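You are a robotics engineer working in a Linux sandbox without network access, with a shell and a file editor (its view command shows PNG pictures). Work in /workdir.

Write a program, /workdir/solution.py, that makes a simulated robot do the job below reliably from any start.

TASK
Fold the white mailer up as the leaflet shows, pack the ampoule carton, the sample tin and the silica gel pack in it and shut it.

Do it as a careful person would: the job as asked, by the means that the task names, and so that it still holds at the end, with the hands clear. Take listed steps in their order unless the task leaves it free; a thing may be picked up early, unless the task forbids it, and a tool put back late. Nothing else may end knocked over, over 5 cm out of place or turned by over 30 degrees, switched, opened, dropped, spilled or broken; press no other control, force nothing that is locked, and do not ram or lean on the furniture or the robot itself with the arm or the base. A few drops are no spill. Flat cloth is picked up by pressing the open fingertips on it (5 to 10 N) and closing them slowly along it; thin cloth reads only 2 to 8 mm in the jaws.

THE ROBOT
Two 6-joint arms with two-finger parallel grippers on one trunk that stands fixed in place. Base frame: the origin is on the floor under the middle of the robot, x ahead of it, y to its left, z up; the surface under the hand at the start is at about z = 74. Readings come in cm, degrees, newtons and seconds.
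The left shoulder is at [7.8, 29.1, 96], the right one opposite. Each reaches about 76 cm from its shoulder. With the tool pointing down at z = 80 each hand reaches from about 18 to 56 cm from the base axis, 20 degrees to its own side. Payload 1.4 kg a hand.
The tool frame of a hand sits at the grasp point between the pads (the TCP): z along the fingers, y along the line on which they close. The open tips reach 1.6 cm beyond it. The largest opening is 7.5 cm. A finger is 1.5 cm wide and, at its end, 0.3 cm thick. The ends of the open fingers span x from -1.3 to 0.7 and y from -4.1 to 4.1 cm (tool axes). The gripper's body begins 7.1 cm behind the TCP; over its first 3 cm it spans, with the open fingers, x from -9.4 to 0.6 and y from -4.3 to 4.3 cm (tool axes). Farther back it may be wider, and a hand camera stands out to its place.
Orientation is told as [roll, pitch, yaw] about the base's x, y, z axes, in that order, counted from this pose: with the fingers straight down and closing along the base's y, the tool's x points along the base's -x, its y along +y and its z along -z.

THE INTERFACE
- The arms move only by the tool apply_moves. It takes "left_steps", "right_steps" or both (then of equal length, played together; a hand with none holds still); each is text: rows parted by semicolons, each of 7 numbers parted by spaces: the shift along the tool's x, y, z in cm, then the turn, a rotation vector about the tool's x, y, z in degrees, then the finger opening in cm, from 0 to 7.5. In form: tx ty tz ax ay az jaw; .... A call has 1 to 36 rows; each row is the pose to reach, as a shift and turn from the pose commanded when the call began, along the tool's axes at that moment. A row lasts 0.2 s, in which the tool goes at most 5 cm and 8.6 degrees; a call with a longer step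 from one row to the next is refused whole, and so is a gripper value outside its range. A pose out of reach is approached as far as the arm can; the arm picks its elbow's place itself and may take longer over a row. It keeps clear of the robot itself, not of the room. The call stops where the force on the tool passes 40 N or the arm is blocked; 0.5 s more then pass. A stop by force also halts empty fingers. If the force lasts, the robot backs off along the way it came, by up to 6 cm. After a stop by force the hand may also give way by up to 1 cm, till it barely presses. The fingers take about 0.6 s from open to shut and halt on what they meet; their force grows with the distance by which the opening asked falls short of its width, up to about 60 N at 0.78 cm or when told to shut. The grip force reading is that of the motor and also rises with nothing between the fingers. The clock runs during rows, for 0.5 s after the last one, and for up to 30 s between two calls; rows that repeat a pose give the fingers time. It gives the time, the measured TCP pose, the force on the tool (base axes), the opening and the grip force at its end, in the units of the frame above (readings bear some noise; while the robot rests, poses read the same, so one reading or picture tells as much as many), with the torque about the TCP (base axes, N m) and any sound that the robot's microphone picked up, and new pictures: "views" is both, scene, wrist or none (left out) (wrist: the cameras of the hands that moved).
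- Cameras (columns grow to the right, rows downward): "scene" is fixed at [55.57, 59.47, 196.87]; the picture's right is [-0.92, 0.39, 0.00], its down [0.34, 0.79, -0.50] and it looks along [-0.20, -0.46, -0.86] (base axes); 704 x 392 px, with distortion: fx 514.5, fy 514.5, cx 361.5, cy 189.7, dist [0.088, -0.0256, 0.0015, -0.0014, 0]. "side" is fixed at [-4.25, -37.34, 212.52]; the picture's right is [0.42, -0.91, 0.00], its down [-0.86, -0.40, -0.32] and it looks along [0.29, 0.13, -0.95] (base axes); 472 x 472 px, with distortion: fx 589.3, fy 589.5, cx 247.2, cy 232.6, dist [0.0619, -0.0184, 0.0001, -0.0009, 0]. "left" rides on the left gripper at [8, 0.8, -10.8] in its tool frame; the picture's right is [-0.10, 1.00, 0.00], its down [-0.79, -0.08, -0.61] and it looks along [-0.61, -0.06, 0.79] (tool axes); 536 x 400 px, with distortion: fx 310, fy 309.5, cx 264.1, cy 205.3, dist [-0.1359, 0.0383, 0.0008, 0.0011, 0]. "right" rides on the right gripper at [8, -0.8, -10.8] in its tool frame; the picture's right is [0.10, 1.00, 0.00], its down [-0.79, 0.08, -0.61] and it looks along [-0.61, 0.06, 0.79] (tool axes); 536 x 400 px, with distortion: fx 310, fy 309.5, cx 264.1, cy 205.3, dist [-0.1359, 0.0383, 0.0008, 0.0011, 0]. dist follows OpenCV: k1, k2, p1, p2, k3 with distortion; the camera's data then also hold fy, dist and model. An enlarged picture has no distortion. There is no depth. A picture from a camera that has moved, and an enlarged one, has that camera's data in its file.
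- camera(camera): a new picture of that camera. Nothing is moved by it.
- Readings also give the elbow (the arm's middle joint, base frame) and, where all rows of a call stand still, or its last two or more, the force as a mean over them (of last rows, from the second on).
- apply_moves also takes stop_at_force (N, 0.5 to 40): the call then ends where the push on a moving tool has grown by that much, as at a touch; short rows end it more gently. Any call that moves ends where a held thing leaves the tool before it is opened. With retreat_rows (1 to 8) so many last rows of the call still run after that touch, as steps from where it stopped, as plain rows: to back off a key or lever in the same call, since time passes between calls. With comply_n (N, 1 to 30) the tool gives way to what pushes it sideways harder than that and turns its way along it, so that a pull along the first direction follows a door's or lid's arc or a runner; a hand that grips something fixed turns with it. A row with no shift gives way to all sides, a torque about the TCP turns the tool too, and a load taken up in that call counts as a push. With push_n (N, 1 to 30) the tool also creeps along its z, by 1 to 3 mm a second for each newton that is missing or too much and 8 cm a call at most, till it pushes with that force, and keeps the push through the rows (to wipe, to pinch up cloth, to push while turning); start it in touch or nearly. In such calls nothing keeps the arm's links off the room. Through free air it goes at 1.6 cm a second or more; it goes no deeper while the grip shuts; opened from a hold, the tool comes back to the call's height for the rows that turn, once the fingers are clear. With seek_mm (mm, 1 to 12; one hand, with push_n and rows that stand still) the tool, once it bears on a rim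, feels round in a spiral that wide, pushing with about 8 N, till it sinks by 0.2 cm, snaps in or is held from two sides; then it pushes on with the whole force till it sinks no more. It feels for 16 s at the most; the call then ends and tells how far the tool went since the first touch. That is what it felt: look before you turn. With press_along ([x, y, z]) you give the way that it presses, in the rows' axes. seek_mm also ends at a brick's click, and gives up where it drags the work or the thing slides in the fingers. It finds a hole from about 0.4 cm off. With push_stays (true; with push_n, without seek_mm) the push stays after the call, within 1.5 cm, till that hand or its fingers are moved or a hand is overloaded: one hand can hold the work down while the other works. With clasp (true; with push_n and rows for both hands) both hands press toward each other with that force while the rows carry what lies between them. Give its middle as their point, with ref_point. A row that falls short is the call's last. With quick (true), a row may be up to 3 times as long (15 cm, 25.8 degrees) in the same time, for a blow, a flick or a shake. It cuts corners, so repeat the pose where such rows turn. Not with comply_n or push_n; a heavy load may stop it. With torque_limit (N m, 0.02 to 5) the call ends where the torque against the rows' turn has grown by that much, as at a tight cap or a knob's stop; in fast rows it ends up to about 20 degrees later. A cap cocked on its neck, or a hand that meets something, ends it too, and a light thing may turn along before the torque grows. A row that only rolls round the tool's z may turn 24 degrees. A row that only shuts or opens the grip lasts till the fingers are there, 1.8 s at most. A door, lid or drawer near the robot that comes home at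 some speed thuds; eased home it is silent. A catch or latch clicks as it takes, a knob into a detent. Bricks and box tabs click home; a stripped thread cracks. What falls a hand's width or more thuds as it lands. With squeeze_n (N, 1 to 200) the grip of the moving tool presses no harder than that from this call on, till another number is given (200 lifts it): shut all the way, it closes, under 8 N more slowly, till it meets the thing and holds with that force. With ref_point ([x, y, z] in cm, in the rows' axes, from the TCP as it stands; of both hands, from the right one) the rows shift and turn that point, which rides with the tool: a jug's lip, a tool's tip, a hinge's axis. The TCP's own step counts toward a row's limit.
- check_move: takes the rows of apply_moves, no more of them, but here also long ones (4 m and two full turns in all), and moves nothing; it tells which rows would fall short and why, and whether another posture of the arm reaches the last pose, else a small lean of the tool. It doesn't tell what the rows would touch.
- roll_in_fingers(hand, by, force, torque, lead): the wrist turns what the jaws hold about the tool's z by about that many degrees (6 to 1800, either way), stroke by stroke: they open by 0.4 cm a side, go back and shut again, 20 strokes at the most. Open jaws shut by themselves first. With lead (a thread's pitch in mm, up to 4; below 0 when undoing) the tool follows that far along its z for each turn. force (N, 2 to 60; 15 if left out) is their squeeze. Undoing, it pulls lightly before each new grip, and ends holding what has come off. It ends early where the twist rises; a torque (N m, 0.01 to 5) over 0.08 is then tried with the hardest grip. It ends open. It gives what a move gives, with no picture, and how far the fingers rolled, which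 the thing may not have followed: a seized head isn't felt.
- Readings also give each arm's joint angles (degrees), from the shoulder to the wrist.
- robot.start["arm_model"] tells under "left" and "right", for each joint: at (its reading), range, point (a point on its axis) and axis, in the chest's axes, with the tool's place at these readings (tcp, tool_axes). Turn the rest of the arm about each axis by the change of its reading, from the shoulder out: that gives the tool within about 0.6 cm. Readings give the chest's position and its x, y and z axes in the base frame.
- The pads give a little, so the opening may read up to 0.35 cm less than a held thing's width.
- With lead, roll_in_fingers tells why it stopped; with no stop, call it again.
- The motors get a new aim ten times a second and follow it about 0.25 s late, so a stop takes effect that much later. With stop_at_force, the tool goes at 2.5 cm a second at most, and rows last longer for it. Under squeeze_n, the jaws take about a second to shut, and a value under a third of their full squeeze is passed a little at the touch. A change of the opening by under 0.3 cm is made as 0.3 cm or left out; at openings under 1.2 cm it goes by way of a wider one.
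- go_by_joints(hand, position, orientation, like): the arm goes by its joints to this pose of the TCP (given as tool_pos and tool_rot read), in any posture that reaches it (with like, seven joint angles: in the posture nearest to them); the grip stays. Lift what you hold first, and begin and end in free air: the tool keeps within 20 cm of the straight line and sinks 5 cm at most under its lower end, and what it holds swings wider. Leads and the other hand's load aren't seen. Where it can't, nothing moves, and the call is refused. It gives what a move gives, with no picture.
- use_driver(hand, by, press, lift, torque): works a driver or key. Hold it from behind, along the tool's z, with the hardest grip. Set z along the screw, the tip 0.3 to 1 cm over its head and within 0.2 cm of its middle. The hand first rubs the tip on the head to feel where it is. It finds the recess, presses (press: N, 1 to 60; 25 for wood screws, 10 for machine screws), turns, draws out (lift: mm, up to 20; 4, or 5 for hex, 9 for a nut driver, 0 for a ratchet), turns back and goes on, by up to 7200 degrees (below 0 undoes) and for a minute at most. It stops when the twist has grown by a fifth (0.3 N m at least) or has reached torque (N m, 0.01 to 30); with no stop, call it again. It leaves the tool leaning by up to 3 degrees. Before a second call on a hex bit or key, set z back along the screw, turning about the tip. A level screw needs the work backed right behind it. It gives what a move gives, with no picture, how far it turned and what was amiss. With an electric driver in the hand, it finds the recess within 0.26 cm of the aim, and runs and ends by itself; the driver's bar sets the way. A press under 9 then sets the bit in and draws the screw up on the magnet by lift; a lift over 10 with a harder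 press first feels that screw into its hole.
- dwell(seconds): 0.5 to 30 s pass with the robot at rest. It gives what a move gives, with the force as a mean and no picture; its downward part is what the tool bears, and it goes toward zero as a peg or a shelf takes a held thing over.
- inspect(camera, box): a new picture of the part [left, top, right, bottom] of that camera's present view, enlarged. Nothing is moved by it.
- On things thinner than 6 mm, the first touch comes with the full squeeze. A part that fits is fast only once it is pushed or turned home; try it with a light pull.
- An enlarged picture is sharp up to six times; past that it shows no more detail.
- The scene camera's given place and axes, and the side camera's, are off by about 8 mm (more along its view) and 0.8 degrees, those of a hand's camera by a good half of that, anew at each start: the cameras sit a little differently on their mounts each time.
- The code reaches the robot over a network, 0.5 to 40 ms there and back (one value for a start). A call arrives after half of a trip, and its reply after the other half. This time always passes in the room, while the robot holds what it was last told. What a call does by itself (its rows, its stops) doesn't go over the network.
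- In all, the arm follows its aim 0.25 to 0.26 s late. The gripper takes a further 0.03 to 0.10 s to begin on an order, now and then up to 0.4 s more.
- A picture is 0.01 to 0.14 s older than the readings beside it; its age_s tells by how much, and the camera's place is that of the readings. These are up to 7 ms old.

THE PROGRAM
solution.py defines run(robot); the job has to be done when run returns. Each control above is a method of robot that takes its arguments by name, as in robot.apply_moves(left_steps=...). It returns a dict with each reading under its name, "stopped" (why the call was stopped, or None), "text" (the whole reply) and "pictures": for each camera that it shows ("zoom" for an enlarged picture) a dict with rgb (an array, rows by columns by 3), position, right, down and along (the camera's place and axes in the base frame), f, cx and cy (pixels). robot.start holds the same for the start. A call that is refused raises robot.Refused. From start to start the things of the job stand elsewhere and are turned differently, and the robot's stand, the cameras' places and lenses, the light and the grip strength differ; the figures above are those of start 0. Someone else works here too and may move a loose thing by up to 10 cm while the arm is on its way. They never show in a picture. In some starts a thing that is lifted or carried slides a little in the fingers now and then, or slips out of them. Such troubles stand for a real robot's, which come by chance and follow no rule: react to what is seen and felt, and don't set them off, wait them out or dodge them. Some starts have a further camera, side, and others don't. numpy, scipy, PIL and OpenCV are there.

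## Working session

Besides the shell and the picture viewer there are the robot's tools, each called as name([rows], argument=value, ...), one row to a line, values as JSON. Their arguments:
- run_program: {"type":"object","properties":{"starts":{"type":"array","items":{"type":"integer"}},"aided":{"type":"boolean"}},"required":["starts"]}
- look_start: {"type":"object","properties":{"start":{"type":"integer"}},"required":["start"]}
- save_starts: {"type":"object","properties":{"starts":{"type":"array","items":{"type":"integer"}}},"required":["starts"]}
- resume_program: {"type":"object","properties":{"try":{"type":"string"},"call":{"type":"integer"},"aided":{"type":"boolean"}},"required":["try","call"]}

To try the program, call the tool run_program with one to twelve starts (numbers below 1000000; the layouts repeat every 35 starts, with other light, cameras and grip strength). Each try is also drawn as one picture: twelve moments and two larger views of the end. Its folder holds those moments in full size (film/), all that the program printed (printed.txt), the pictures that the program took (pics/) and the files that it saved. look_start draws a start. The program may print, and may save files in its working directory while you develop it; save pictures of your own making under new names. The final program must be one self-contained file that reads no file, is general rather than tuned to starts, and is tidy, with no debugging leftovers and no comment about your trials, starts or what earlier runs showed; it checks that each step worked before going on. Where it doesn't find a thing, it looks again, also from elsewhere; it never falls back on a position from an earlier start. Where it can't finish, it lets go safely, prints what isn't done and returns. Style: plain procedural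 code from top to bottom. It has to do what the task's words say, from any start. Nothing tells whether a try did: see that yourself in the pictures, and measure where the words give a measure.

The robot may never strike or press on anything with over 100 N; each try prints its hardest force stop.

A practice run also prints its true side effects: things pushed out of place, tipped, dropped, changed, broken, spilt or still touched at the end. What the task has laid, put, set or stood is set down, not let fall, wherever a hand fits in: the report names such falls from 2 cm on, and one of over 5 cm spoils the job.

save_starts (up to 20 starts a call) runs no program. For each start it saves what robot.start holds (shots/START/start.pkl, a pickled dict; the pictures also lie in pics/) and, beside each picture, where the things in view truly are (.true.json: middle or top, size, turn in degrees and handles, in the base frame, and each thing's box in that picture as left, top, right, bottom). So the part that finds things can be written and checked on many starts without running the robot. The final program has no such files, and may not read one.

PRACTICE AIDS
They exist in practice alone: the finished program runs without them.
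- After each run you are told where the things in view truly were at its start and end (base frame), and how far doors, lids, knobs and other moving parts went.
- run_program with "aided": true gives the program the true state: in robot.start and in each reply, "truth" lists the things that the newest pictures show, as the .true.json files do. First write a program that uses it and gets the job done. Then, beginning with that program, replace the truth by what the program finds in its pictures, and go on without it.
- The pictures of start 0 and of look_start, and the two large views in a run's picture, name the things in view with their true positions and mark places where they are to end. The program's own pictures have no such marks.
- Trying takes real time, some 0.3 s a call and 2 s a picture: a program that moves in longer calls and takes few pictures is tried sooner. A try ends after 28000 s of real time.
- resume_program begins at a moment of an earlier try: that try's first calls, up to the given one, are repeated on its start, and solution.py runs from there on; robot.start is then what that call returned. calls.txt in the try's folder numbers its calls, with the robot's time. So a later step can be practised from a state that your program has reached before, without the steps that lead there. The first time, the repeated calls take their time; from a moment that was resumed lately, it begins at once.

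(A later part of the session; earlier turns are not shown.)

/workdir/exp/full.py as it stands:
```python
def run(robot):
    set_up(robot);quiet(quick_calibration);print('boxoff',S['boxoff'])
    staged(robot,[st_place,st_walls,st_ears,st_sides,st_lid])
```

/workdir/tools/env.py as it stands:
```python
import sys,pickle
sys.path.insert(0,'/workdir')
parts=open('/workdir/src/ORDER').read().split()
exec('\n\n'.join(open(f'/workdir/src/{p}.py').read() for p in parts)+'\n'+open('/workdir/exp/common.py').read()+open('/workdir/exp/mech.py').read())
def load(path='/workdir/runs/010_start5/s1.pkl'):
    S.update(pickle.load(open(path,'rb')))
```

run_program(starts=[40,75,16], aided=true)

```text
start 40: the program ran to its end; ended at 518 s after 377 calls; force stops 3, the hardest at 42 N; side effects: sp box lid is still touched; sp box right side is still touched; sp box left side is still touched; picture: runs/088_start40/film.png
truly, at the start (base frame, cm): white mailer middle [35.9, -1.3, 74.1], turned -77.0 degrees; ampoule carton middle [27.2, 26.9, 74.8], turned 8.0 degrees; white mailer inside top [36.3, -1.3, 74.3], turned -77.0 degrees; sample tin middle [35.2, 38.1, 74.8], turned -43.0 degrees; silica gel pack middle [27.6, -31.3, 74.8], turned 17.0 degrees; white mailer left inner wall middle [31.5, 17.9, 74.1], turned to 0.0 degrees (shut 90.0, open 0.0); white mailer front wall middle [27.0, -3.4, 74.1], turned to 0.0 degrees (shut 90.0, open 0.0); white mailer right front ear middle [29.7, -14.7, 74.1], turned to -0.0 degrees (shut 90.0, open 0.0); white mailer left wall top middle [32.3, 14.4, 74.1], turned to 0.0 degrees (shut 90.0, open 0.0); white mailer right outer wall middle [38.7, -13.6, 74.1], turned to -0.0 degrees (shut 90.0,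 open 0.0); white mailer left outer wall middle [33.1, 10.9, 74.1], turned to -0.0 degrees (shut 90.0, open 0.0); white mailer right wall top middle [39.5, -17.1, 74.1], turned to 0.0 degrees (shut 90.0, open 0.0); white mailer left back ear middle [42.1, 12.0, 74.1], turned to 0.0 degrees (shut 90.0, open 0.0); white mailer right inner wall middle [40.3, -20.6, 74.1], turned to 0.0 degrees (shut 90.0, open 0.0); white mailer back wall middle [44.8, 0.7, 74.1], turned to -0.0 degrees (shut 90.0, open 0.0); white mailer right back ear middle [47.3, -10.7, 74.1], turned to 0.0 degrees (shut 90.0, open 0.0)
truly, at the end (base frame, cm): white mailer middle [23.5, -4.2, 75.7], turned -90.0 degrees; ampoule carton middle [27.2, 26.9, 74.8], turned 8.0 degrees; sample tin middle [35.2, 38.1, 74.8], turned -43.0 degrees; silica gel pack middle [27.6, -31.3, 74.8], turned 17.0 degrees; white mailer tuck flap middle [14.2, -4.2, 89.0], turned to -16.3 degrees (shut 90.0, open 0.0); white mailer lid middle [22.0, -4.2, 85.4], turned to 54.0 degrees (shut 90.0, open 0.0); white mailer left lid wing middle [22.0, 6.4, 85.5], turned to -2.5 degrees (shut 90.0, open 0.0); white mailer left wall top middle [21.8, 4.8, 81.9], turned to 95.0 degrees (shut 90.0, open 0.0); white mailer front wall middle [17.0, -4.2, 77.3], turned to 90.6 degrees (shut 90.0, open 0.0); white mailer back wall middle [28.3, -4.2, 80.4], turned to 91.2 degrees (shut 90.0, open 0.0); white mailer left outer wall middle [22.7, 5.1, 78.8], turned to 89.6 degrees (shut 90.0, open 0.0); white mailer right lid wing middle [22.0, -14.9, 85.5], turned to -3.1 degrees (shut 90.0, open 0.0); white mailer right outer wall middle [22.7, -13.6, 78.8], turned to 89.6 degrees (shut 90.0, open 0.0); leaflet middle [58.2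, -39.9, 87.3], turned -103.0 degrees
truly, parts that move: white mailer left inner wall turns from 90 (shut) to 0 (open) degrees: 0 at the start, 0 to 110.4 on the way, 84.4 at the end; white mailer front wall turns from 90 (shut) to 0 (open) degrees: 0 at the start, 0 to 146.8 on the way, 90.6 at the end; white mailer right front ear turns from 90 (shut) to 0 (open) degrees: -0 at the start, -27.4 to 152.5 on the way, 89.6 at the end; white mailer left wall top turns from 90 (shut) to 0 (open) degrees: 0 at the start, 0 to 98.4 on the way, 95 at the end; white mailer right outer wall turns from 90 (shut) to 0 (open) degrees: -0 at the start, -0 to 90.4 on the way, 89.6 at the end; white mailer left outer wall turns from 90 (shut) to 0 (open) degrees: -0 at the start, -0.3 to 90.4 on the way, 89.6 at the end; white mailer right wall top turns from 90 (shut) to 0 (open) degrees: 0 at the start, 0 to 94.1 on the way, 94.1 at the end; white mailer left back ear turns from 90 (shut) to 0 (open) degrees: 0 at the start, -78.8 to 152.1 on the way, 89.5 at the end
boxoff [ 0.62 -0.64 -0.2 ]
placed 1 t44 37.7 0.2 -85.0   ?l,t,WL,WR
lift_wing t73 37.8 0.3 -85.0  WL29 ?F,feL,feR
crease_front t98 38.0 -0.3 -88.0  F16 ?IL,TR,IR,beR,WR
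back_over t131 38.6 -1.0 -94.0  B88 beR-42 l-33 ?t,beL,WL,IR,WR
front_over t162 39.8 -0.7 -100.0  B85 beL-33 F79 feL-10 feR-10 ?t,OL,TL,IL,WL
L back ear t180 39.8 -0.7 -100.0  B82 beL78 ?l,t,feL,IR,WR
L ears t199 39.8 -0.7 -100.0  F71 feL79 ?l,t,beL,WL
R back ear t229 39.8 -0.7 -100.0  B71 beR79 ?l,t,WL,feR
R ears t249 39.8 -0.7 -100.0  feR80 ?l,t,WL,beR,WR
nudged t272 39.7 -0.7 -100.0  B84 F80 ?l,t,WL,OR,feR
raised R t299 39.7 0.5 -98.0  B80 beR89 feR89 TR4 OR89 ?l,t,TL,IL,WL
rolled R t348 39.9 0.6 -99.0  F83 IR102 TR77 ?B,l,t,TL,IL
raised L t374 39.7 -0.3 -101.0  B85 beL90 feL90 TL9 OL90 ?l,t,WR
rolled L t404 39.7 -0.6 -101.0  F87 IL98 TL81 ?B,l,t,WR
R wing t437 34.2 1.0 -87.0  F91 IR97 l6 TR82 WR23 ?B,WL,feR
tuck t475 28.1 -1.0 -65.0  B91 ?F,feL,beL,feR,beR
braced t488 25.7 -1.3 -77.0  l3 ?OL,feL,beL,feR,beR
shut_lid !! None ["left hand out of reach, approached as far as the arm can: row 4 (row 4: the arm would meet the robot's body; short by 0.6 cm and 0.0 degrees
shut_lid !! None ["left hand out of reach, approached as far as the arm can: row 1 (row 1: the arm would meet the robot's body; short by 0.5 cm and 1.0 degrees
shut_lid !! None ["left hand out of reach, approached as far as the arm can: row 1 (row 1: the arm would meet the robot's body; short by 0.5 cm and 1.0 degrees
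shut_lid !! None ["left hand out of reach, approached as far as the arm can: row 1 (row 1: the arm would meet the robot's body; short by 0.4 cm and 1.0 degrees
shut_lid !! None ["left hand out of reach, approached as far as the arm can: row 1 (row 1: the arm would meet the robot's body; short by 0.4 cm and 1.0 degrees
shut_lid !! stopped in row 17 (left hand): the force on the tool passed its limit at 42 N (the readings are from after the stop); the commanded pose is now the
shut_lid !! stopped in row 18 (left hand): the force on the tool passed its limit at 41 N (the readings are from after the stop); the commanded pose is now the
shut_lid !! stopped in row 19 (left hand): the force on the tool passed its limit at 40 N (the readings are from after the stop); the commanded pose is now the
shut t518 23.5 -4.2 -90.0 15 IL84 IR85 l54 TL95 TR94 t-16 WL-2 WR-3 ?feL,beL,feR,beR

start 75: the program ran to its end; ended at 560 s after 406 calls; force stops 0; side effects: none; picture: runs/088_start75/film.png
truly, at the start (base frame, cm): white mailer middle [35.9, -1.4, 74.1], turned -77.0 degrees; ampoule carton middle [27.2, 26.9, 74.8], turned 8.0 degrees; white mailer inside top [36.3, -1.3, 74.3], turned -77.0 degrees; sample tin middle [35.2, 38.1, 74.8], turned -43.0 degrees; silica gel pack middle [27.6, -31.3, 74.8], turned 17.0 degrees; white mailer left inner wall middle [31.5, 17.9, 74.1], turned to 0.0 degrees (shut 90.0, open 0.0); white mailer left wall top middle [32.3, 14.4, 74.1], turned to 0.0 degrees (shut 90.0, open 0.0); white mailer front wall middle [27.0, -3.4, 74.1], turned to 0.0 degrees (shut 90.0, open 0.0); white mailer left outer wall middle [33.1, 10.9, 74.1], turned to -0.0 degrees (shut 90.0, open 0.0); white mailer left back ear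 middle [42.1, 12.0, 74.1], turned to 0.0 degrees (shut 90.0, open 0.0); white mailer right front ear middle [29.7, -14.7, 74.1], turned to -0.0 degrees (shut 90.0, open 0.0); white mailer left front ear middle [24.5, 8.0, 74.1], turned to -0.0 degrees (shut 90.0, open 0.0); white mailer right outer wall middle [38.7, -13.6, 74.1], turned to -0.0 degrees (shut 90.0, open 0.0); white mailer left lid wing middle [51.3, 13.0, 74.1], turned to 0.0 degrees (shut 90.0, open 0.0); white mailer right wall top middle [39.5, -17.1, 74.1], turned to 0.0 degrees (shut 90.0, open 0.0); white mailer right inner wall middle [40.3, -20.6, 74.1], turned to 0.0 degrees (shut 90.0, open 0.0)
truly, at the end (base frame, cm): white mailer middle [35.5, 0.2, 74.1], turned -94.0 degrees; ampoule carton middle [27.2, 26.9, 74.8], turned 8.0 degrees; sample tin middle [35.2, 38.1, 74.8], turned -43.0 degrees; silica gel pack middle [27.6, -31.3, 74.8], turned 17.0 degrees; white mailer right wall top middle [34.8, -8.8, 80.7], turned to 81.0 degrees (shut 90.0, open 0.0); white mailer right outer wall middle [34.8, -9.1, 77.4], turned to 89.6 degrees (shut 90.0, open 0.0); white mailer right inner wall middle [34.8, -8.4, 77.6], turned to 98.3 degrees (shut 90.0, open 0.0); white mailer lid middle [35.5, 0.2, 80.4], turned to 91.1 degrees (shut 90.0, open 0.0); white mailer front wall middle [29.5, 0.7, 77.4], turned to 89.2 degrees (shut 90.0, open 0.0); white mailer tuck flap middle [29.8, 0.6, 77.3], turned to 88.5 degrees (shut 90.0, open 0.0); white mailer back wall middle [41.3, -0.2, 77.4], turned to 91.2 degrees (shut 90.0, open 0.0); white mailer left wall top middle [36.1, 9.2, 80.7], turned to 82.3 degrees (shut 90.0, open 0.0); white mailer left inner wall middle [36.1, 8.8, 77.5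], turned to 97.0 degrees (shut 90.0, open 0.0); white mailer left outer wall middle [36.2, 9.5, 77.4], turned to 89.6 degrees (shut 90.0, open 0.0); leaflet middle [59.4, -40.5, 87.3], turned -105.0 degrees
truly, parts that move: white mailer left inner wall turns from 90 (shut) to 0 (open) degrees: 0 at the start, 0 to 103.5 on the way, 97 at the end; white mailer left wall top turns from 90 (shut) to 0 (open) degrees: 0 at the start, 0 to 99.4 on the way, 82.3 at the end; white mailer front wall turns from 90 (shut) to 0 (open) degrees: 0 at the start, 0 to 149.9 on the way, 89.2 at the end; white mailer left outer wall turns from 90 (shut) to 0 (open) degrees: -0 at the start, -0.3 to 90.4 on the way, 89.6 at the end; white mailer left back ear turns from 90 (shut) to 0 (open) degrees: 0 at the start, -78.9 to 151.5 on the way, 89.5 at the end; white mailer right front ear turns from 90 (shut) to 0 (open) degrees: -0 at the start, -37.5 to 154.2 on the way, 89.5 at the end; white mailer left front ear turns from 90 (shut) to 0 (open) degrees: -0 at the start, -37.5 to 150.1 on the way, 89.5 at the end; white mailer right outer wall turns from 90 (shut) to 0 (open) degrees: -0 at the start, -0 to 91.2 on the way, 89.6 at the end
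boxoff [ 0.23  0.49 -0.03]
placed 7 t100 38.0 -0.7 -85.0   ?B,l,t,WL,WR
lift_wing t130 38.3 -0.5 -84.0  WL29 ?F,feL,TR,IR,feR
crease_front t154 38.4 -1.1 -87.0  F16 ?IL,TR,IR,beR,WR
back_over t189 39.0 -1.7 -93.0  B88 beR-42 l-32 ?t,beL,WL,IR,WR
front_over t220 40.0 -1.5 -98.0  B86 beL-33 F82 feL-18 feR-18 ?t,OL,TL,IL,WL
L back ear t239 40.0 -1.4 -98.0  B82 beL78 ?l,t,feL,IR,WR
L ears t259 40.0 -1.4 -98.0  F74 feL79 ?l,t,beL,WL,IR
R back ear t290 40.0 -1.5 -98.0  B72 beR80 ?l,t,IL,WL,feR
R ears t310 40.0 -1.5 -98.0  feR81 ?l,t,WL,beR,WR
nudged t334 39.7 -1.4 -99.0  B82 F82 ?l,t,WL,OR,feR
raised R t363 39.6 -0.8 -98.0  B80 beR95 F79 feR95 OR91 ?l,t,IL,WL
rolled R t401 40.1 -0.4 -99.0  B89 beR90 F88 feR90 IR98 TR81 WL26 ?l,t,TL,IL
raised L t427 40.0 -1.1 -101.0  beL90 feL90 TL8 OL89 ?l,t,WL,WR
rolled L t448 40.1 -1.7 -100.0  IL98 TL82 ?l,t,feR,beR,WR
R wing t483 34.9 -0.3 -87.0  F90 l-2 WR172 ?B,t,WL,feR,beR
tuck t529 35.2 0.3 -89.0  l1 t122 WL90 ?OL,feL,feR,beR
braced t541 35.6 0.3 -88.0  t120 WR133 ?OL,IL,feL,feR
shut_lid !! stopped in row 7 (left hand): the held thing left the tool; the commanded pose is now the measured one []
shut_lid !! stopped in row 3 (left hand): the held thing left the tool; the commanded pose is now the measured one []
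shut t560 35.5 0.2 -94.0  B91 l91 t88 WR103 ?feL,beL,feR,beR

start 16: the program ran to its end; ended at 561 s after 410 calls; force stops 0; side effects: none; picture: runs/088_start16/film.png
truly, at the start (base frame, cm): white mailer middle [30.8, 1.6, 74.1], turned -105.0 degrees; ampoule carton middle [38.5, 41.9, 74.8], turned -137.0 degrees; white mailer inside top [31.2, 1.5, 74.3], turned -105.0 degrees; sample tin middle [28.8, 34.2, 74.8], turned 52.0 degrees; silica gel pack middle [27.1, -41.6, 74.8], turned -128.0 degrees; white mailer right outer wall middle [27.6, -10.6, 74.1], turned to -0.0 degrees (shut 90.0, open 0.0); white mailer right wall top middle [26.7, -14.1, 74.1], turned to 0.0 degrees (shut 90.0, open 0.0); white mailer right front ear middle [19.1, -7.4, 74.1], turned to -0.0 degrees (shut 90.0, open 0.0); white mailer left inner wall middle [35.8, 20.7, 74.1], turned to 0.0 degrees (shut 90.0, open 0.0); white mailer right back ear middle [36.6, -11.9, 74.1], turned to 0.0 degrees (shut 90.0, open 0.0); white mailer left wall top middle [34.9, 17.3, 74.1], turned to 0.0 degrees (shut 90.0, open 0.0); white mailer right inner wall middle [25.8, -17.5, 74.1], turned to 0.0 degrees (shut 90.0, open 0.0); white mailer front wall middle [22.0, 3.9, 74.1], turned to 0.0 degrees (shut 90.0, open 0.0); white mailer back wall middle [39.7, -0.7, 74.1], turned to -0.0 degrees (shut 90.0, open 0.0); white mailer left outer wall middle [34.0, 13.8, 74.1], turned to -0.0 degrees (shut 90.0, open 0.0); white mailer left front ear middle [25.0, 15.1, 74.1], turned to -0.0 degrees (shut 90.0, open 0.0)
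truly, at the end (base frame, cm): white mailer middle [36.3, 0.8, 74.1], turned -94.0 degrees; ampoule carton middle [38.5, 41.9, 74.8], turned -137.0 degrees; sample tin middle [28.8, 34.2, 74.8], turned 52.0 degrees; silica gel pack middle [27.1, -41.6, 74.8], turned -128.0 degrees; white mailer right wall top middle [35.7, -8.2, 80.7], turned to 81.9 degrees (shut 90.0, open 0.0); white mailer right outer wall middle [35.6, -8.5, 77.4], turned to 89.6 degrees (shut 90.0, open 0.0); white mailer right inner wall middle [35.7, -7.8, 77.5], turned to 97.4 degrees (shut 90.0, open 0.0); white mailer right lid wing middle [35.8, -6.9, 78.1], turned to 103.1 degrees (shut 90.0, open 0.0); white mailer lid middle [36.3, 0.8, 80.4], turned to 91.1 degrees (shut 90.0, open 0.0); white mailer front wall middle [30.3, 1.2, 77.4], turned to 89.2 degrees (shut 90.0, open 0.0); white mailer tuck flap middle [30.6, 1.2, 77.3], turned to 88.5 degrees (shut 90.0, open 0.0); white mailer back wall middle [42.1, 0.4, 77.4], turned to 91.2 degrees (shut 90.0, open 0.0); white mailer left wall top middle [36.9, 9.8, 80.7], turned to 81.5 degrees (shut 90.0, open 0.0); white mailer left lid wing middle [36.9, 8.9, 78.0], turned to 90.6 degrees (shut 90.0, open 0.0); white mailer left inner wall middle [36.8, 9.4, 77.6], turned to 97.8 degrees (shut 90.0, open 0.0); white mailer left outer wall middle [36.9, 10.1, 77.4], turned to 89.6 degrees (shut 90.0, open 0.0)
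truly, parts that move: white mailer right outer wall turns from 90 (shut) to 0 (open) degrees: -0 at the start, -0.1 to 90.4 on the way, 89.6 at the end; white mailer right wall top turns from 90 (shut) to 0 (open) degrees: 0 at the start, 0 to 95.1 on the way, 81.9 at the end; white mailer right front ear turns from 90 (shut) to 0 (open) degrees: -0 at the start, -70 to 155 on the way, 89.5 at the end; white mailer left inner wall turns from 90 (shut) to 0 (open) degrees: 0 at the start, -0.2 to 109.8 on the way, 97.8 at the end; white mailer right back ear turns from 90 (shut) to 0 (open) degrees: 0 at the start, -78.9 to 152.8 on the way, 89.5 at the end; white mailer left wall top turns from 90 (shut) to 0 (open) degrees: 0 at the start, -0.2 to 99.3 on the way, 81.5 at the end; white mailer right inner wall turns from 90 (shut) to 0 (open) degrees: 0 at the start, 0 to 106 on the way, 97.4 at the end; white mailer front wall turns from 90 (shut) to 0 (open) degrees: 0 at the start, 0 to 158.9 on the way, 89.2 at the end
quick_calibration !! None ['right hand out of reach, approached as far as the arm can: row 5 (row 5: the arm would meet the other arm; short by 0.6 cm and 2.0 degrees)'
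boxoff [-0.23 -0.65 -0.36]
placed 7 t103 38.5 0.7 -89.0   ?B,l,t,WL,WR
lift_wing t133 38.6 0.8 -89.0  WL28 ?F,feL,TR,IR,feR
crease_front t158 38.7 0.3 -91.0  F16 ?IL,TR,IR,beR,WR
back_over t192 39.1 -0.3 -95.0  B87 beR-42 l-33 ?t,beL,WL,IR,WR
front_over t223 40.0 -0.1 -100.0  beL-33 F85 feL-33 feR-33 ?t,OL,TL,IL,WL
L back ear t241 40.0 -0.1 -100.0  B82 beL77 ?l,t,feL,IR,WR
L ears t260 40.0 -0.1 -100.0  F80 feL78 ?l,t,beL,WL,IR
R back ear t292 40.0 -0.1 -100.0  B72 beR79 ?l,t,IL,WL,feR
R ears t310 40.0 -0.1 -100.0  F76 feR81 ?l,t,IL,WL,WR
nudged t334 39.9 0.0 -100.0  B79 F86 ?l,t,IL,WL,feR
raised R t362 40.1 0.9 -98.0  beR90 F78 feR90 TR3 OR90 ?l,t,TL,IL,WL
rolled R t400 40.6 1.2 -98.0  F88 IR98 TR81 ?B,l,t,TL,IL
raised L t426 40.4 0.6 -100.0  B87 beL89 feL89 TL10 OL88 ?l,t,WL,WR
roll_side !! stopped in row 2 (left hand): the held thing left the tool; the commanded pose is now the measured one []
rolled L t451 40.6 0.5 -99.0  IL98 TL81 ?l,t,feR,beR,WR
R wing t486 35.7 0.7 -86.0  F90 l-1 WR172 ?B,WL,OR,feR,beR
tuck t531 35.7 1.2 -88.0  B90 l1 t122 WL91 ?OL,IL,feL,beL,beR
braced t542 36.2 1.2 -87.0  l4 t119 WR130 ?OL,feL,feR,beR
shut_lid !! stopped in row 7 (left hand): the held thing left the tool; the commanded pose is now the measured one []
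shut t561 36.3 0.8 -94.0  l91 t88 WR103 ?OL,feL,beL,feR,beR
```

```bash
cd /workdir; for k in 40 75; do grep -A14 "== hold_tray" runs/088_start$k/detail.txt | cut -c1-150; done;  grep -A22 "== roll_side \[1" runs/088_start40/detail.txt | cut -c1-150; ls runs/088_start40
```

```text
== hold_tray [-1]
grip 0.25
[ 0.22  0.06 -0.32]
== stand_lid [-33.5]
   stood l [-3.9 -6.2  4.3] [-2  0  7] r [ 6.1  6.4 12.7] [1 2 0] 3 0 7 - 91 - | 34.6 0.8 -88.0 2
   rest l [-3.9 -6.2  4.3] [-1  0  6] r [ 6.1  9.2 12.2] [-1 -2  0] -10 0 2 - 91 - | 34.6 0.8 -88.0 2
== fold_wing [1]
   90 l [-4.  -6.2  4.3] [-5  0 10] r [ 9.2  5.7 11.8] [11  5  1] 13 - 48 - 91 - | 34.5 0.8 -88.0 2
   150 l [-4.1 -6.4  4.3] [-4 -2 11] r [ 5.1  5.7 11.4] [ 1 -1  0] 13 - 23 - 91 - | 34.2 1.0 -87.0 
   w0.25 f0 l [-4.1 -6.4  4.3] [-4 -1 10] r [ 5.1  5.7 11.4] [ 1 -1  1] 6 - 23 - 91 - | 34.2 1.0 -87.0 
== fold_wing [-1]
   90 l [-8.7  4.9 11.9] [-1  2 -1] r [ 5.2  6.1 11.4] [2 0 1] 7 0 28 31 - 91 | 32.8 -0.4 -78.0 
   150 l [-4.9  5.5 11.6] [-1  0  0] r [ 5.2  6.  11.4] [1 0 0] 7 0 27 29 - 91 | 32.7 -0.6 -76.0 
   w0.40 f0 l [-4.9  5.5 11.5] [ 0 -1  0] r [ 5.2  6.  11.4] [1 0 1] 7 0 27 29 - 91 | 32.7 -0.6 -76.0 
== leave_wing [-1]
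== hold_tray [-1]
grip 0.26
[ 0.13 -0.01 -0.17]
== stand_lid [-32.6]
   stood l [-4.2 -6.1  4.3] [-3 -2  8] r [ 6.2  6.4 12.4] [ 1  3 -2] 4 0 8 - 91 - | 34.9 -0.4 -88.0 1
   rest l [-4.2 -6.1  4.3] [ 0 -1  6] r [ 6.1  9.3 12.1] [-1 -3  0] -9 0 2 - 91 91 | 34.9 -0.4 -88.0 1
== fold_wing [1]
   90 l [-4.2 -6.1  4.3] [-2  0  6] r [ 8.8  5.1 11.8] [ 4  2 -1] 4 - 84 - 91 - | 34.9 -0.3 -88.0 1
   150 l [-4.2 -6.1  4.3] [-3 -1  8] r [ 5.1  5.6 11.4] [ 2 -1  0] -7 - 156 - 90 - | 34.9 -0.3 -87.0 
   w0.63 f28 l [-4.2 -6.1  4.3] [-3  0  9] r [ 5.   5.6 11.5] [3 0 0] -2 - 172 - 90 - | 34.9 -0.3 -87.0 
== fold_wing [-1]
   90 l [-8.8  5.1 11.9] [-3  3  0] r [ 5.4  5.4 11.4] [2 1 0] -2 - 172 88 - 90 | 34.9 0.0 -88.0 
   150 l [-5.1  5.4 11.5] [-2 -1  1] r [ 5.4  5.4 11.4] [2 0 0] -2 -1 172 157 - 90 | 35.0 -0.1 -89.0 
   w0.63 f45 l [-5.1  5.7 11.5] [-2 -1  0] r [ 5.4  5.4 11.4] [1 1 0] -2 -1 172 172 - 90 | 34.9 -0.1 -88.0 
== leave_wing [-1]
== roll_side [1, True]
   front l [-2.4 -6.2  3.5] [-4  0 15] r [ 9.9 -2.4  5.6] [ 2 -2 -1] 88 80 89 4 1 | 39.7 0.5 -98.0 
   75 w4.10 f1 l [-2.4 -6.2  3.5] [-2 -1 17] r [ 8.  -0.9  6.8] [ 3 -3  3] 88 80 90 59 14 | 39.7 0.5 -98.0 
   120 w4.03 f1 l [-2.4 -6.2  3.5] [-4  1 15] r [ 7.7 -0.6  4.9] [ 2 -1  2] 88 81 90 71 48 | 39.7 0.5 -98.0 
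grip 0.22
   86 l [-9.6  2.4  4.1] [1 1 4] r [ 7.5 -0.4  5. ] [ 1 -1  2] 82 - 88 73 46 | 39.9 0.9 -98.0 
   91 l [-9.6  2.1  3.8] [1 4 7] r [ 7.4 -0.4  5. ] [ 1 -1  2] 82 - 88 73 46 | 40.0 0.9 -98.0 
   nudged w4.03 f1 l [-9.4 -1.1 10.9] [ 0  1 -1] r [ 7.4 -0.5  5. ] [ 1 -1  3] 82 91 88 73 46 | 39.9 1.0 -98.0 
   160 w2.59 f1 l [-9.4 -1.1 10.9] [0 1 0] r [ 7.5 -0.3  1.9] [-1  0  3] 83 89 89 81 81 | 40.2 1.4 -98.0 
   shut w0.94 f8 l [-9.4 -1.1 10.9] [ 0  1 -1] r [ 8.2 -0.4  1.7] [ 0 -1  1] 83 88 90 74 106 | 40.2 1.4 -99.0 1
   drag w0.94 f8 l [-9.4 -1.1 10.9] [0 2 0] r [ 8.4 -0.4  1.3] [ 0 -2 11] 83 88 90 75 105 | 40.2 1.4 -99.0 1
   up w2.38 f0 l [-9.4 -1.1 10.9] [ 0  1 -1] r [ 8.9 -0.7  2.5] [ 0  1 -1] 83 88 90 75 104 | 40.0 1.1 -99.0 
   drag w0.94 f11 l [-9.4 -1.2 10.9] [1 1 0] r [ 9.  -0.7  1.6] [ 1 -2 14] 83 88 90 78 102 | 40.0 0.8 -99.0 
   up w2.45 f0 l [-9.4 -1.2 10.9] [ 0  1 -1] r [ 8.9 -0.8  2.5] [ 0 -1 -1] 83 88 90 77 102 | 39.9 0.6 -99.0 
   drag w0.86 f31 l [-9.4 -1.2 10.9] [-1  2 -1] r [ 9.2 -1.   1.9] [ 3 -9 27] 83 88 90 78 102 | 39.9 0.6 -99.0 
   up w2.38 f0 l [-9.4 -1.2 10.9] [-1  0  0] r [ 9.  -0.8  2.5] [ 0  0 -1] 83 88 90 77 102 | 39.8 0.4 -99.0 
   drag w0.94 f8 l [-9.4 -1.2 11. ] [1 0 0] r [ 9.  -0.8  1.5] [ 1 -1 11] 83 88 90 78 102 | 39.9 0.7 -99.0 
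   up w2.38 f0 l [-9.4 -1.2 11. ] [-1  1 -1] r [ 9.  -0.7  2.5] [ 0  0 -3] 83 88 90 78 102 | 39.9 0.6 -99.0 
   out w3.02 f0 l [-9.4 -1.2 11. ] [1 0 0] r [ 8.9 -0.7  9.8] [ 0  0 -1] 83 - 90 77 102 | 39.9 0.6 -99.0 
== pinch_front [1, 83.3]
grip 0.22
== raise_side [-1, 0]
   under l [-22.   -3.    1.6] [-3  1 -2] r [ 2.9 -6.6  5.8] [-1  0 -1] 83 88 4 2 1 | 39.8 0.1 -100.0 1
calls.txt
detail.txt
film
film.png
pics
printed.txt
r1.pkl
snap01.pkl
snap02.pkl
snap03.pkl
snap04.pkl
snap05.pkl
snap06.pkl
snap07.pkl
snap08.pkl
snap09.pkl
snap10.pkl
snap11.pkl
snap12.pkl
snap13.pkl
snap14.pkl
snap15.pkl
snap16.pkl
snap17.pkl
snap18.pkl
solution.py
st_ears.pkl
st_lid.pkl
st_place.pkl
st_sides.pkl
st_walls.pkl
```

```bash
cd /workdir && for k in 40 16; do grep -A9 "== front_over" runs/088_start$k/detail.txt | cut -c1-150| tail -6; grep -A10 "== back_over" runs/088_start$k/detail.txt | cut -c1-150 | tail -7; done; grep -A3 "== fold_ear" runs/088_start16/detail.txt | cut -c1-130; grep "drag want" runs/088_start16/detail.txt | cut -c1-130
```

```text
   145 l [-5.5 -2.6  3. ] [-1 -5  3] r [5.6 2.3 0.3] [ 0  0 17] 122 86 0 | 39.7 -0.7 -99.0 
   153 l [-5.5 -2.1  2.3] [ 0 -4 10] r [5.6 2.3 0.3] [ 0  0 17] 136 86 -3 | 39.7 -0.7 -100.0 
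   160 l [-5.5 -1.9  1.9] [-3 -6 21] r [5.6 2.3 0.3] [ 1  0 17] 144 86 -18 | 39.7 -0.7 -100.0 
   162 l [-5.5 -1.7  1.8] [-2 -8 23] r [5.6 2.3 0.3] [ 1  0 18] 147 86 -27 | 39.7 -0.7 -100.0 
# front free t 161.8 [39.8, -0.7, 74.1] -100.0 0 {'right back ear': -42, 'back wall': 85, 'right front ear': -10, 'front wall': 79, 'left front ear': 
== fold_ear [-1, 'back']
   145 l [-4.2  1.9  3.2] [ 1  8 16] r [ 3.5 -3.   0.3] [ 0  0 17] 16 148 -54 - -28 | 38.7 -1.0 -94.0 
   151 l [-4.3  1.5  2.5] [ 1  8 15] r [ 3.5 -3.   0.3] [ 0  0 17] 16 156 -66 - -59 | 38.7 -1.0 -94.0 
   156 l [-4.4  1.2  1.9] [ 2 10 19] r [ 3.5 -3.   0.3] [ 0  0 18] 16 161 -72 - -77 | 38.7 -1.0 -94.0 
   160 l [-4.5  1.1  1.7] [ 1 10 24] r [ 3.5 -3.   0.3] [ 0 -1 19] 16 162 -73 - -79 | 38.6 -1.0 -94.0 
   162 l [-4.5  1.1  1.6] [ 2 12 26] r [ 3.5 -3.   0.3] [ 0  0 18] 16 162 -73 - -79 | 38.6 -1.0 -94.0 
   return l [-3.7  8.8  5. ] [-1 -5 -1] r [ 3.5 -3.   0.3] [-1  1 18] 16 107 -34 0 -42 | 38.6 -1.0 -94.0 
# back free t 131.1 [38.6, -1.0, 74.1] -94.0 0 {'front wall': 16, 'back wall': 88, 'right back ear': -42, 'lid': -33}
   145 l [-4.9 -1.7  3.5] [ 1 -4  5] r [5.8 2.  0.2] [ 0  0 16] 135 86 -2 | 40.0 -0.1 -100.0 
   153 l [-4.8 -1.4  2.9] [-1 -3 15] r [5.8 2.  0.2] [ 0  0 15] 144 86 -18 | 40.0 -0.1 -100.0 
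   160 l [-4.8 -1.   2.3] [-2 -4 19] r [5.8 2.1 0.2] [ 1  0 17] 152 86 -44 | 40.0 -0.1 -100.0 
   162 l [-4.9 -0.7  1.9] [ 1 -5 13] r [5.8 2.  0.2] [ 1  0 17] 159 86 -70 | 40.0 -0.1 -100.0 
# front free t 222.9 [40.0, -0.1, 74.1] -100.0 0 {'right back ear': -42, 'back wall': 86, 'front wall': 85, 'right front ear': -33, 'left front ear': 
== fold_ear [-1, 'back']
   145 l [-4.1  1.9  3.3] [ 0  9 15] r [ 3.1 -3.   0.1] [ 1  0 20] 16 146 -54 - -26 | 39.1 -0.3 -96.0 
   151 l [-4.2  1.5  2.7] [ 0  9 17] r [ 3.1 -3.   0.1] [-2  0 19] 17 153 -64 - -49 | 39.1 -0.3 -95.0 
   156 l [-4.3  1.1  1.9] [ 1  9 18] r [ 3.1 -3.   0.1] [ 0  0 20] 17 161 -73 - -76 | 39.1 -0.3 -95.0 
   160 l [-4.3  1.   1.7] [ 0 12 24] r [ 3.1 -3.   0.1] [ 0 -1 19] 17 162 -74 - -79 | 39.1 -0.3 -95.0 
   162 l [-4.4  1.   1.6] [ 2 11 27] r [ 3.1 -3.   0.1] [ 0 -1 19] 17 162 -75 - -79 | 39.1 -0.3 -95.0 
   return l [-3.6  8.9  5. ] [-1 -4 -1] r [ 3.1 -3.   0.1] [ 0  0 19] 17 107 -34 - -42 | 39.1 -0.3 -95.0 
# back free t 191.5 [39.1, -0.3, 74.1] -95.0 0 {'front wall': 17, 'back wall': 87, 'right back ear': -42, 'lid': -33}
== fold_ear [-1, 'back']
   back ear L l [-5.8  2.9  2.6] [-1 -2  1] r [5.9 1.6 0.2] [-1  1 16] 85 84 | 40.0 -0.1 -100.0 
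   back ear L l [-5.2  3.6  2.5] [-1 -1  2] r [5.9 1.6 0.2] [ 1  0 17] 85 82 | 40.0 -0.1 -100.0 
   out l [-18.2   2.1  10.3] [ 0  1 -1] r [5.9 1.6 0.2] [ 0  0 16] 85 82 | 40.0 -0.1 -100.0 
== fold_ear [-1, 'front']
   front ear L l [-5.7 -2.9  2.8] [-1 -2  1] r [5.9 1.6 0.2] [ 0  1 17] 83 82 | 40.0 -0.1 -100.0 
   front ear L l [-5.  -3.8  2.7] [ 0  0 -1] r [5.9 1.6 0.2] [ 0  0 17] 80 82 | 40.0 -0.1 -100.0 
   out l [-17.8  -2.   10.7] [ 0  0 -1] r [5.9 1.6 0.2] [ 1  0 17] 80 82 | 40.0 -0.1 -100.0 
== fold_ear [1, 'back']
   back ear R l [-4.6 -0.7  0.3] [ 0  1 17] r [5.8 3.2 2.8] [1 0 2] 80 77 | 40.0 -0.1 -100.0 
   back ear R l [-4.6 -0.7  0.3] [ 1  0 16] r [5.1 4.1 2.5] [ 1 -2  1] 80 72 | 40.0 -0.1 -100.0 
   out l [-4.6 -0.7  0.3] [ 0 -1 17] r [18.1  2.5 10.8] [ 1  0 -2] 80 72 | 40.0 -0.1 -100.0 
== fold_ear [1, 'front']
   front ear R l [-4.5 -0.7  0.3] [ 0  0 17] r [ 5.7 -3.2  3. ] [ 1 -1  0] 81 72 | 40.0 -0.1 -100.0 
   front ear R l [-4.5 -0.7  0.3] [ 0  0 17] r [ 4.9 -4.3  2.9] [ 1 -1  1] 76 72 | 40.0 -0.1 -100.0 
   out l [-4.5 -0.7  0.3] [-1  0 16] r [18.2 -2.6 11. ] [ 0 -2 -2] 76 72 | 40.0 -0.1 -100.0 
drag want [ 7.   -0.84 16.6 ] got [ 4.   -0.5   6.94] tips [ 6.29 -0.85] 15.317243546412556 [[-2.4, 0.6, 4.1], [-3.4, -0.6, 2.6]]
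drag want [ 5.3  -0.6  16.01] got [ 3.5  -0.3   8.38] tips [ 4.68 -0.57] 14.467835626724806 [[-1.9, 1.0, 2.9], [-2.5, -1.1, 3.7]]
drag want [ 0.58 -0.2   4.7 ] got [ 0.1  -0.1   0.55] tips [ 0.15 -0.22] 1.4523224526686533 [[2.4, 0.4, 6.3], [-2.6, -0.2, 3.9]]
drag want [ 0.44 -0.06  3.95] got [0. 0. 0.] tips [ 0.04 -0.2 ] 0.7955029391132626 [[2.0, 0.7, 7.2], [-4.7, -0.8, 5.0]]
drag want [ 0.44 -0.06  3.95] got [0.   0.   0.27] tips [ 0.11 -0.19] 0.981703725415386 [[-1.2, 1.0, 3.6], [-4.5, -0.5, 5.9]]
drag want [ 0.44 -0.06  3.58] got [0. 0. 0.] tips [ 0.06 -0.13] 0.7531685996952007 [[0.9, -0.7, 5.4], [-2.0, -0.2, 5.9]]
drag want [ 0.44 -0.06  3.58] got [0.1  0.   0.28] tips [ 0.07 -0.16] 0.7474789977966907 [[1.9, -1.1, 6.6], [-3.7, -1.2, 5.4]]
drag want [ 0.31 -0.06  3.21] got [0. 0. 0.] tips [ 0.04 -0.15] 0.754405016528878 [[2.1, -0.1, 6.5], [-3.1, -1.0, 5.5]]
```

```bash
cd /workdir && cat > tools/snapview.py <<'E'
exec(open('/workdir/tools/env.py').read())
def tile(im,h=330): return cv2.resize(im,(int(im.shape[1]*h/im.shape[0]),h),interpolation=cv2.INTER_AREA)
def mosaic(rows,path='tmp/a.png'):
    rows=[np.hstack(r) for r in rows];w=max(r.shape[1] for r in rows)
    cv2.imwrite(path,np.vstack([np.pad(r,((0,0),(0,w-r.shape[1]),(0,0))) for r in rows])[...,::-1])
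if __name__=='__main__' and len(sys.argv)>2 and sys.argv[0].endswith('snapview.py'):
    rows=[]
    for n in sys.argv[2:]:
        d=pickle.load(open('runs/%s/snap%02d.pkl'%(sys.argv[1],int(n)),'rb'));print(d['tag'],[s['rgb'].shape for s in d['shots']])
        rows.append([tile(s['rgb']) for s in d['shots']])
    mosaic(rows)
E
python3 tools/snapview.py 088_start16 5 9 12 16
```

```text
front_over [(400, 536, 3), (400, 536, 3), (390, 704, 3)]
R ears [(400, 536, 3), (400, 536, 3), (390, 704, 3)]
rolled R [(400, 536, 3), (400, 536, 3), (390, 704, 3)]
tuck [(400, 536, 3), (400, 536, 3), (390, 704, 3)]
```

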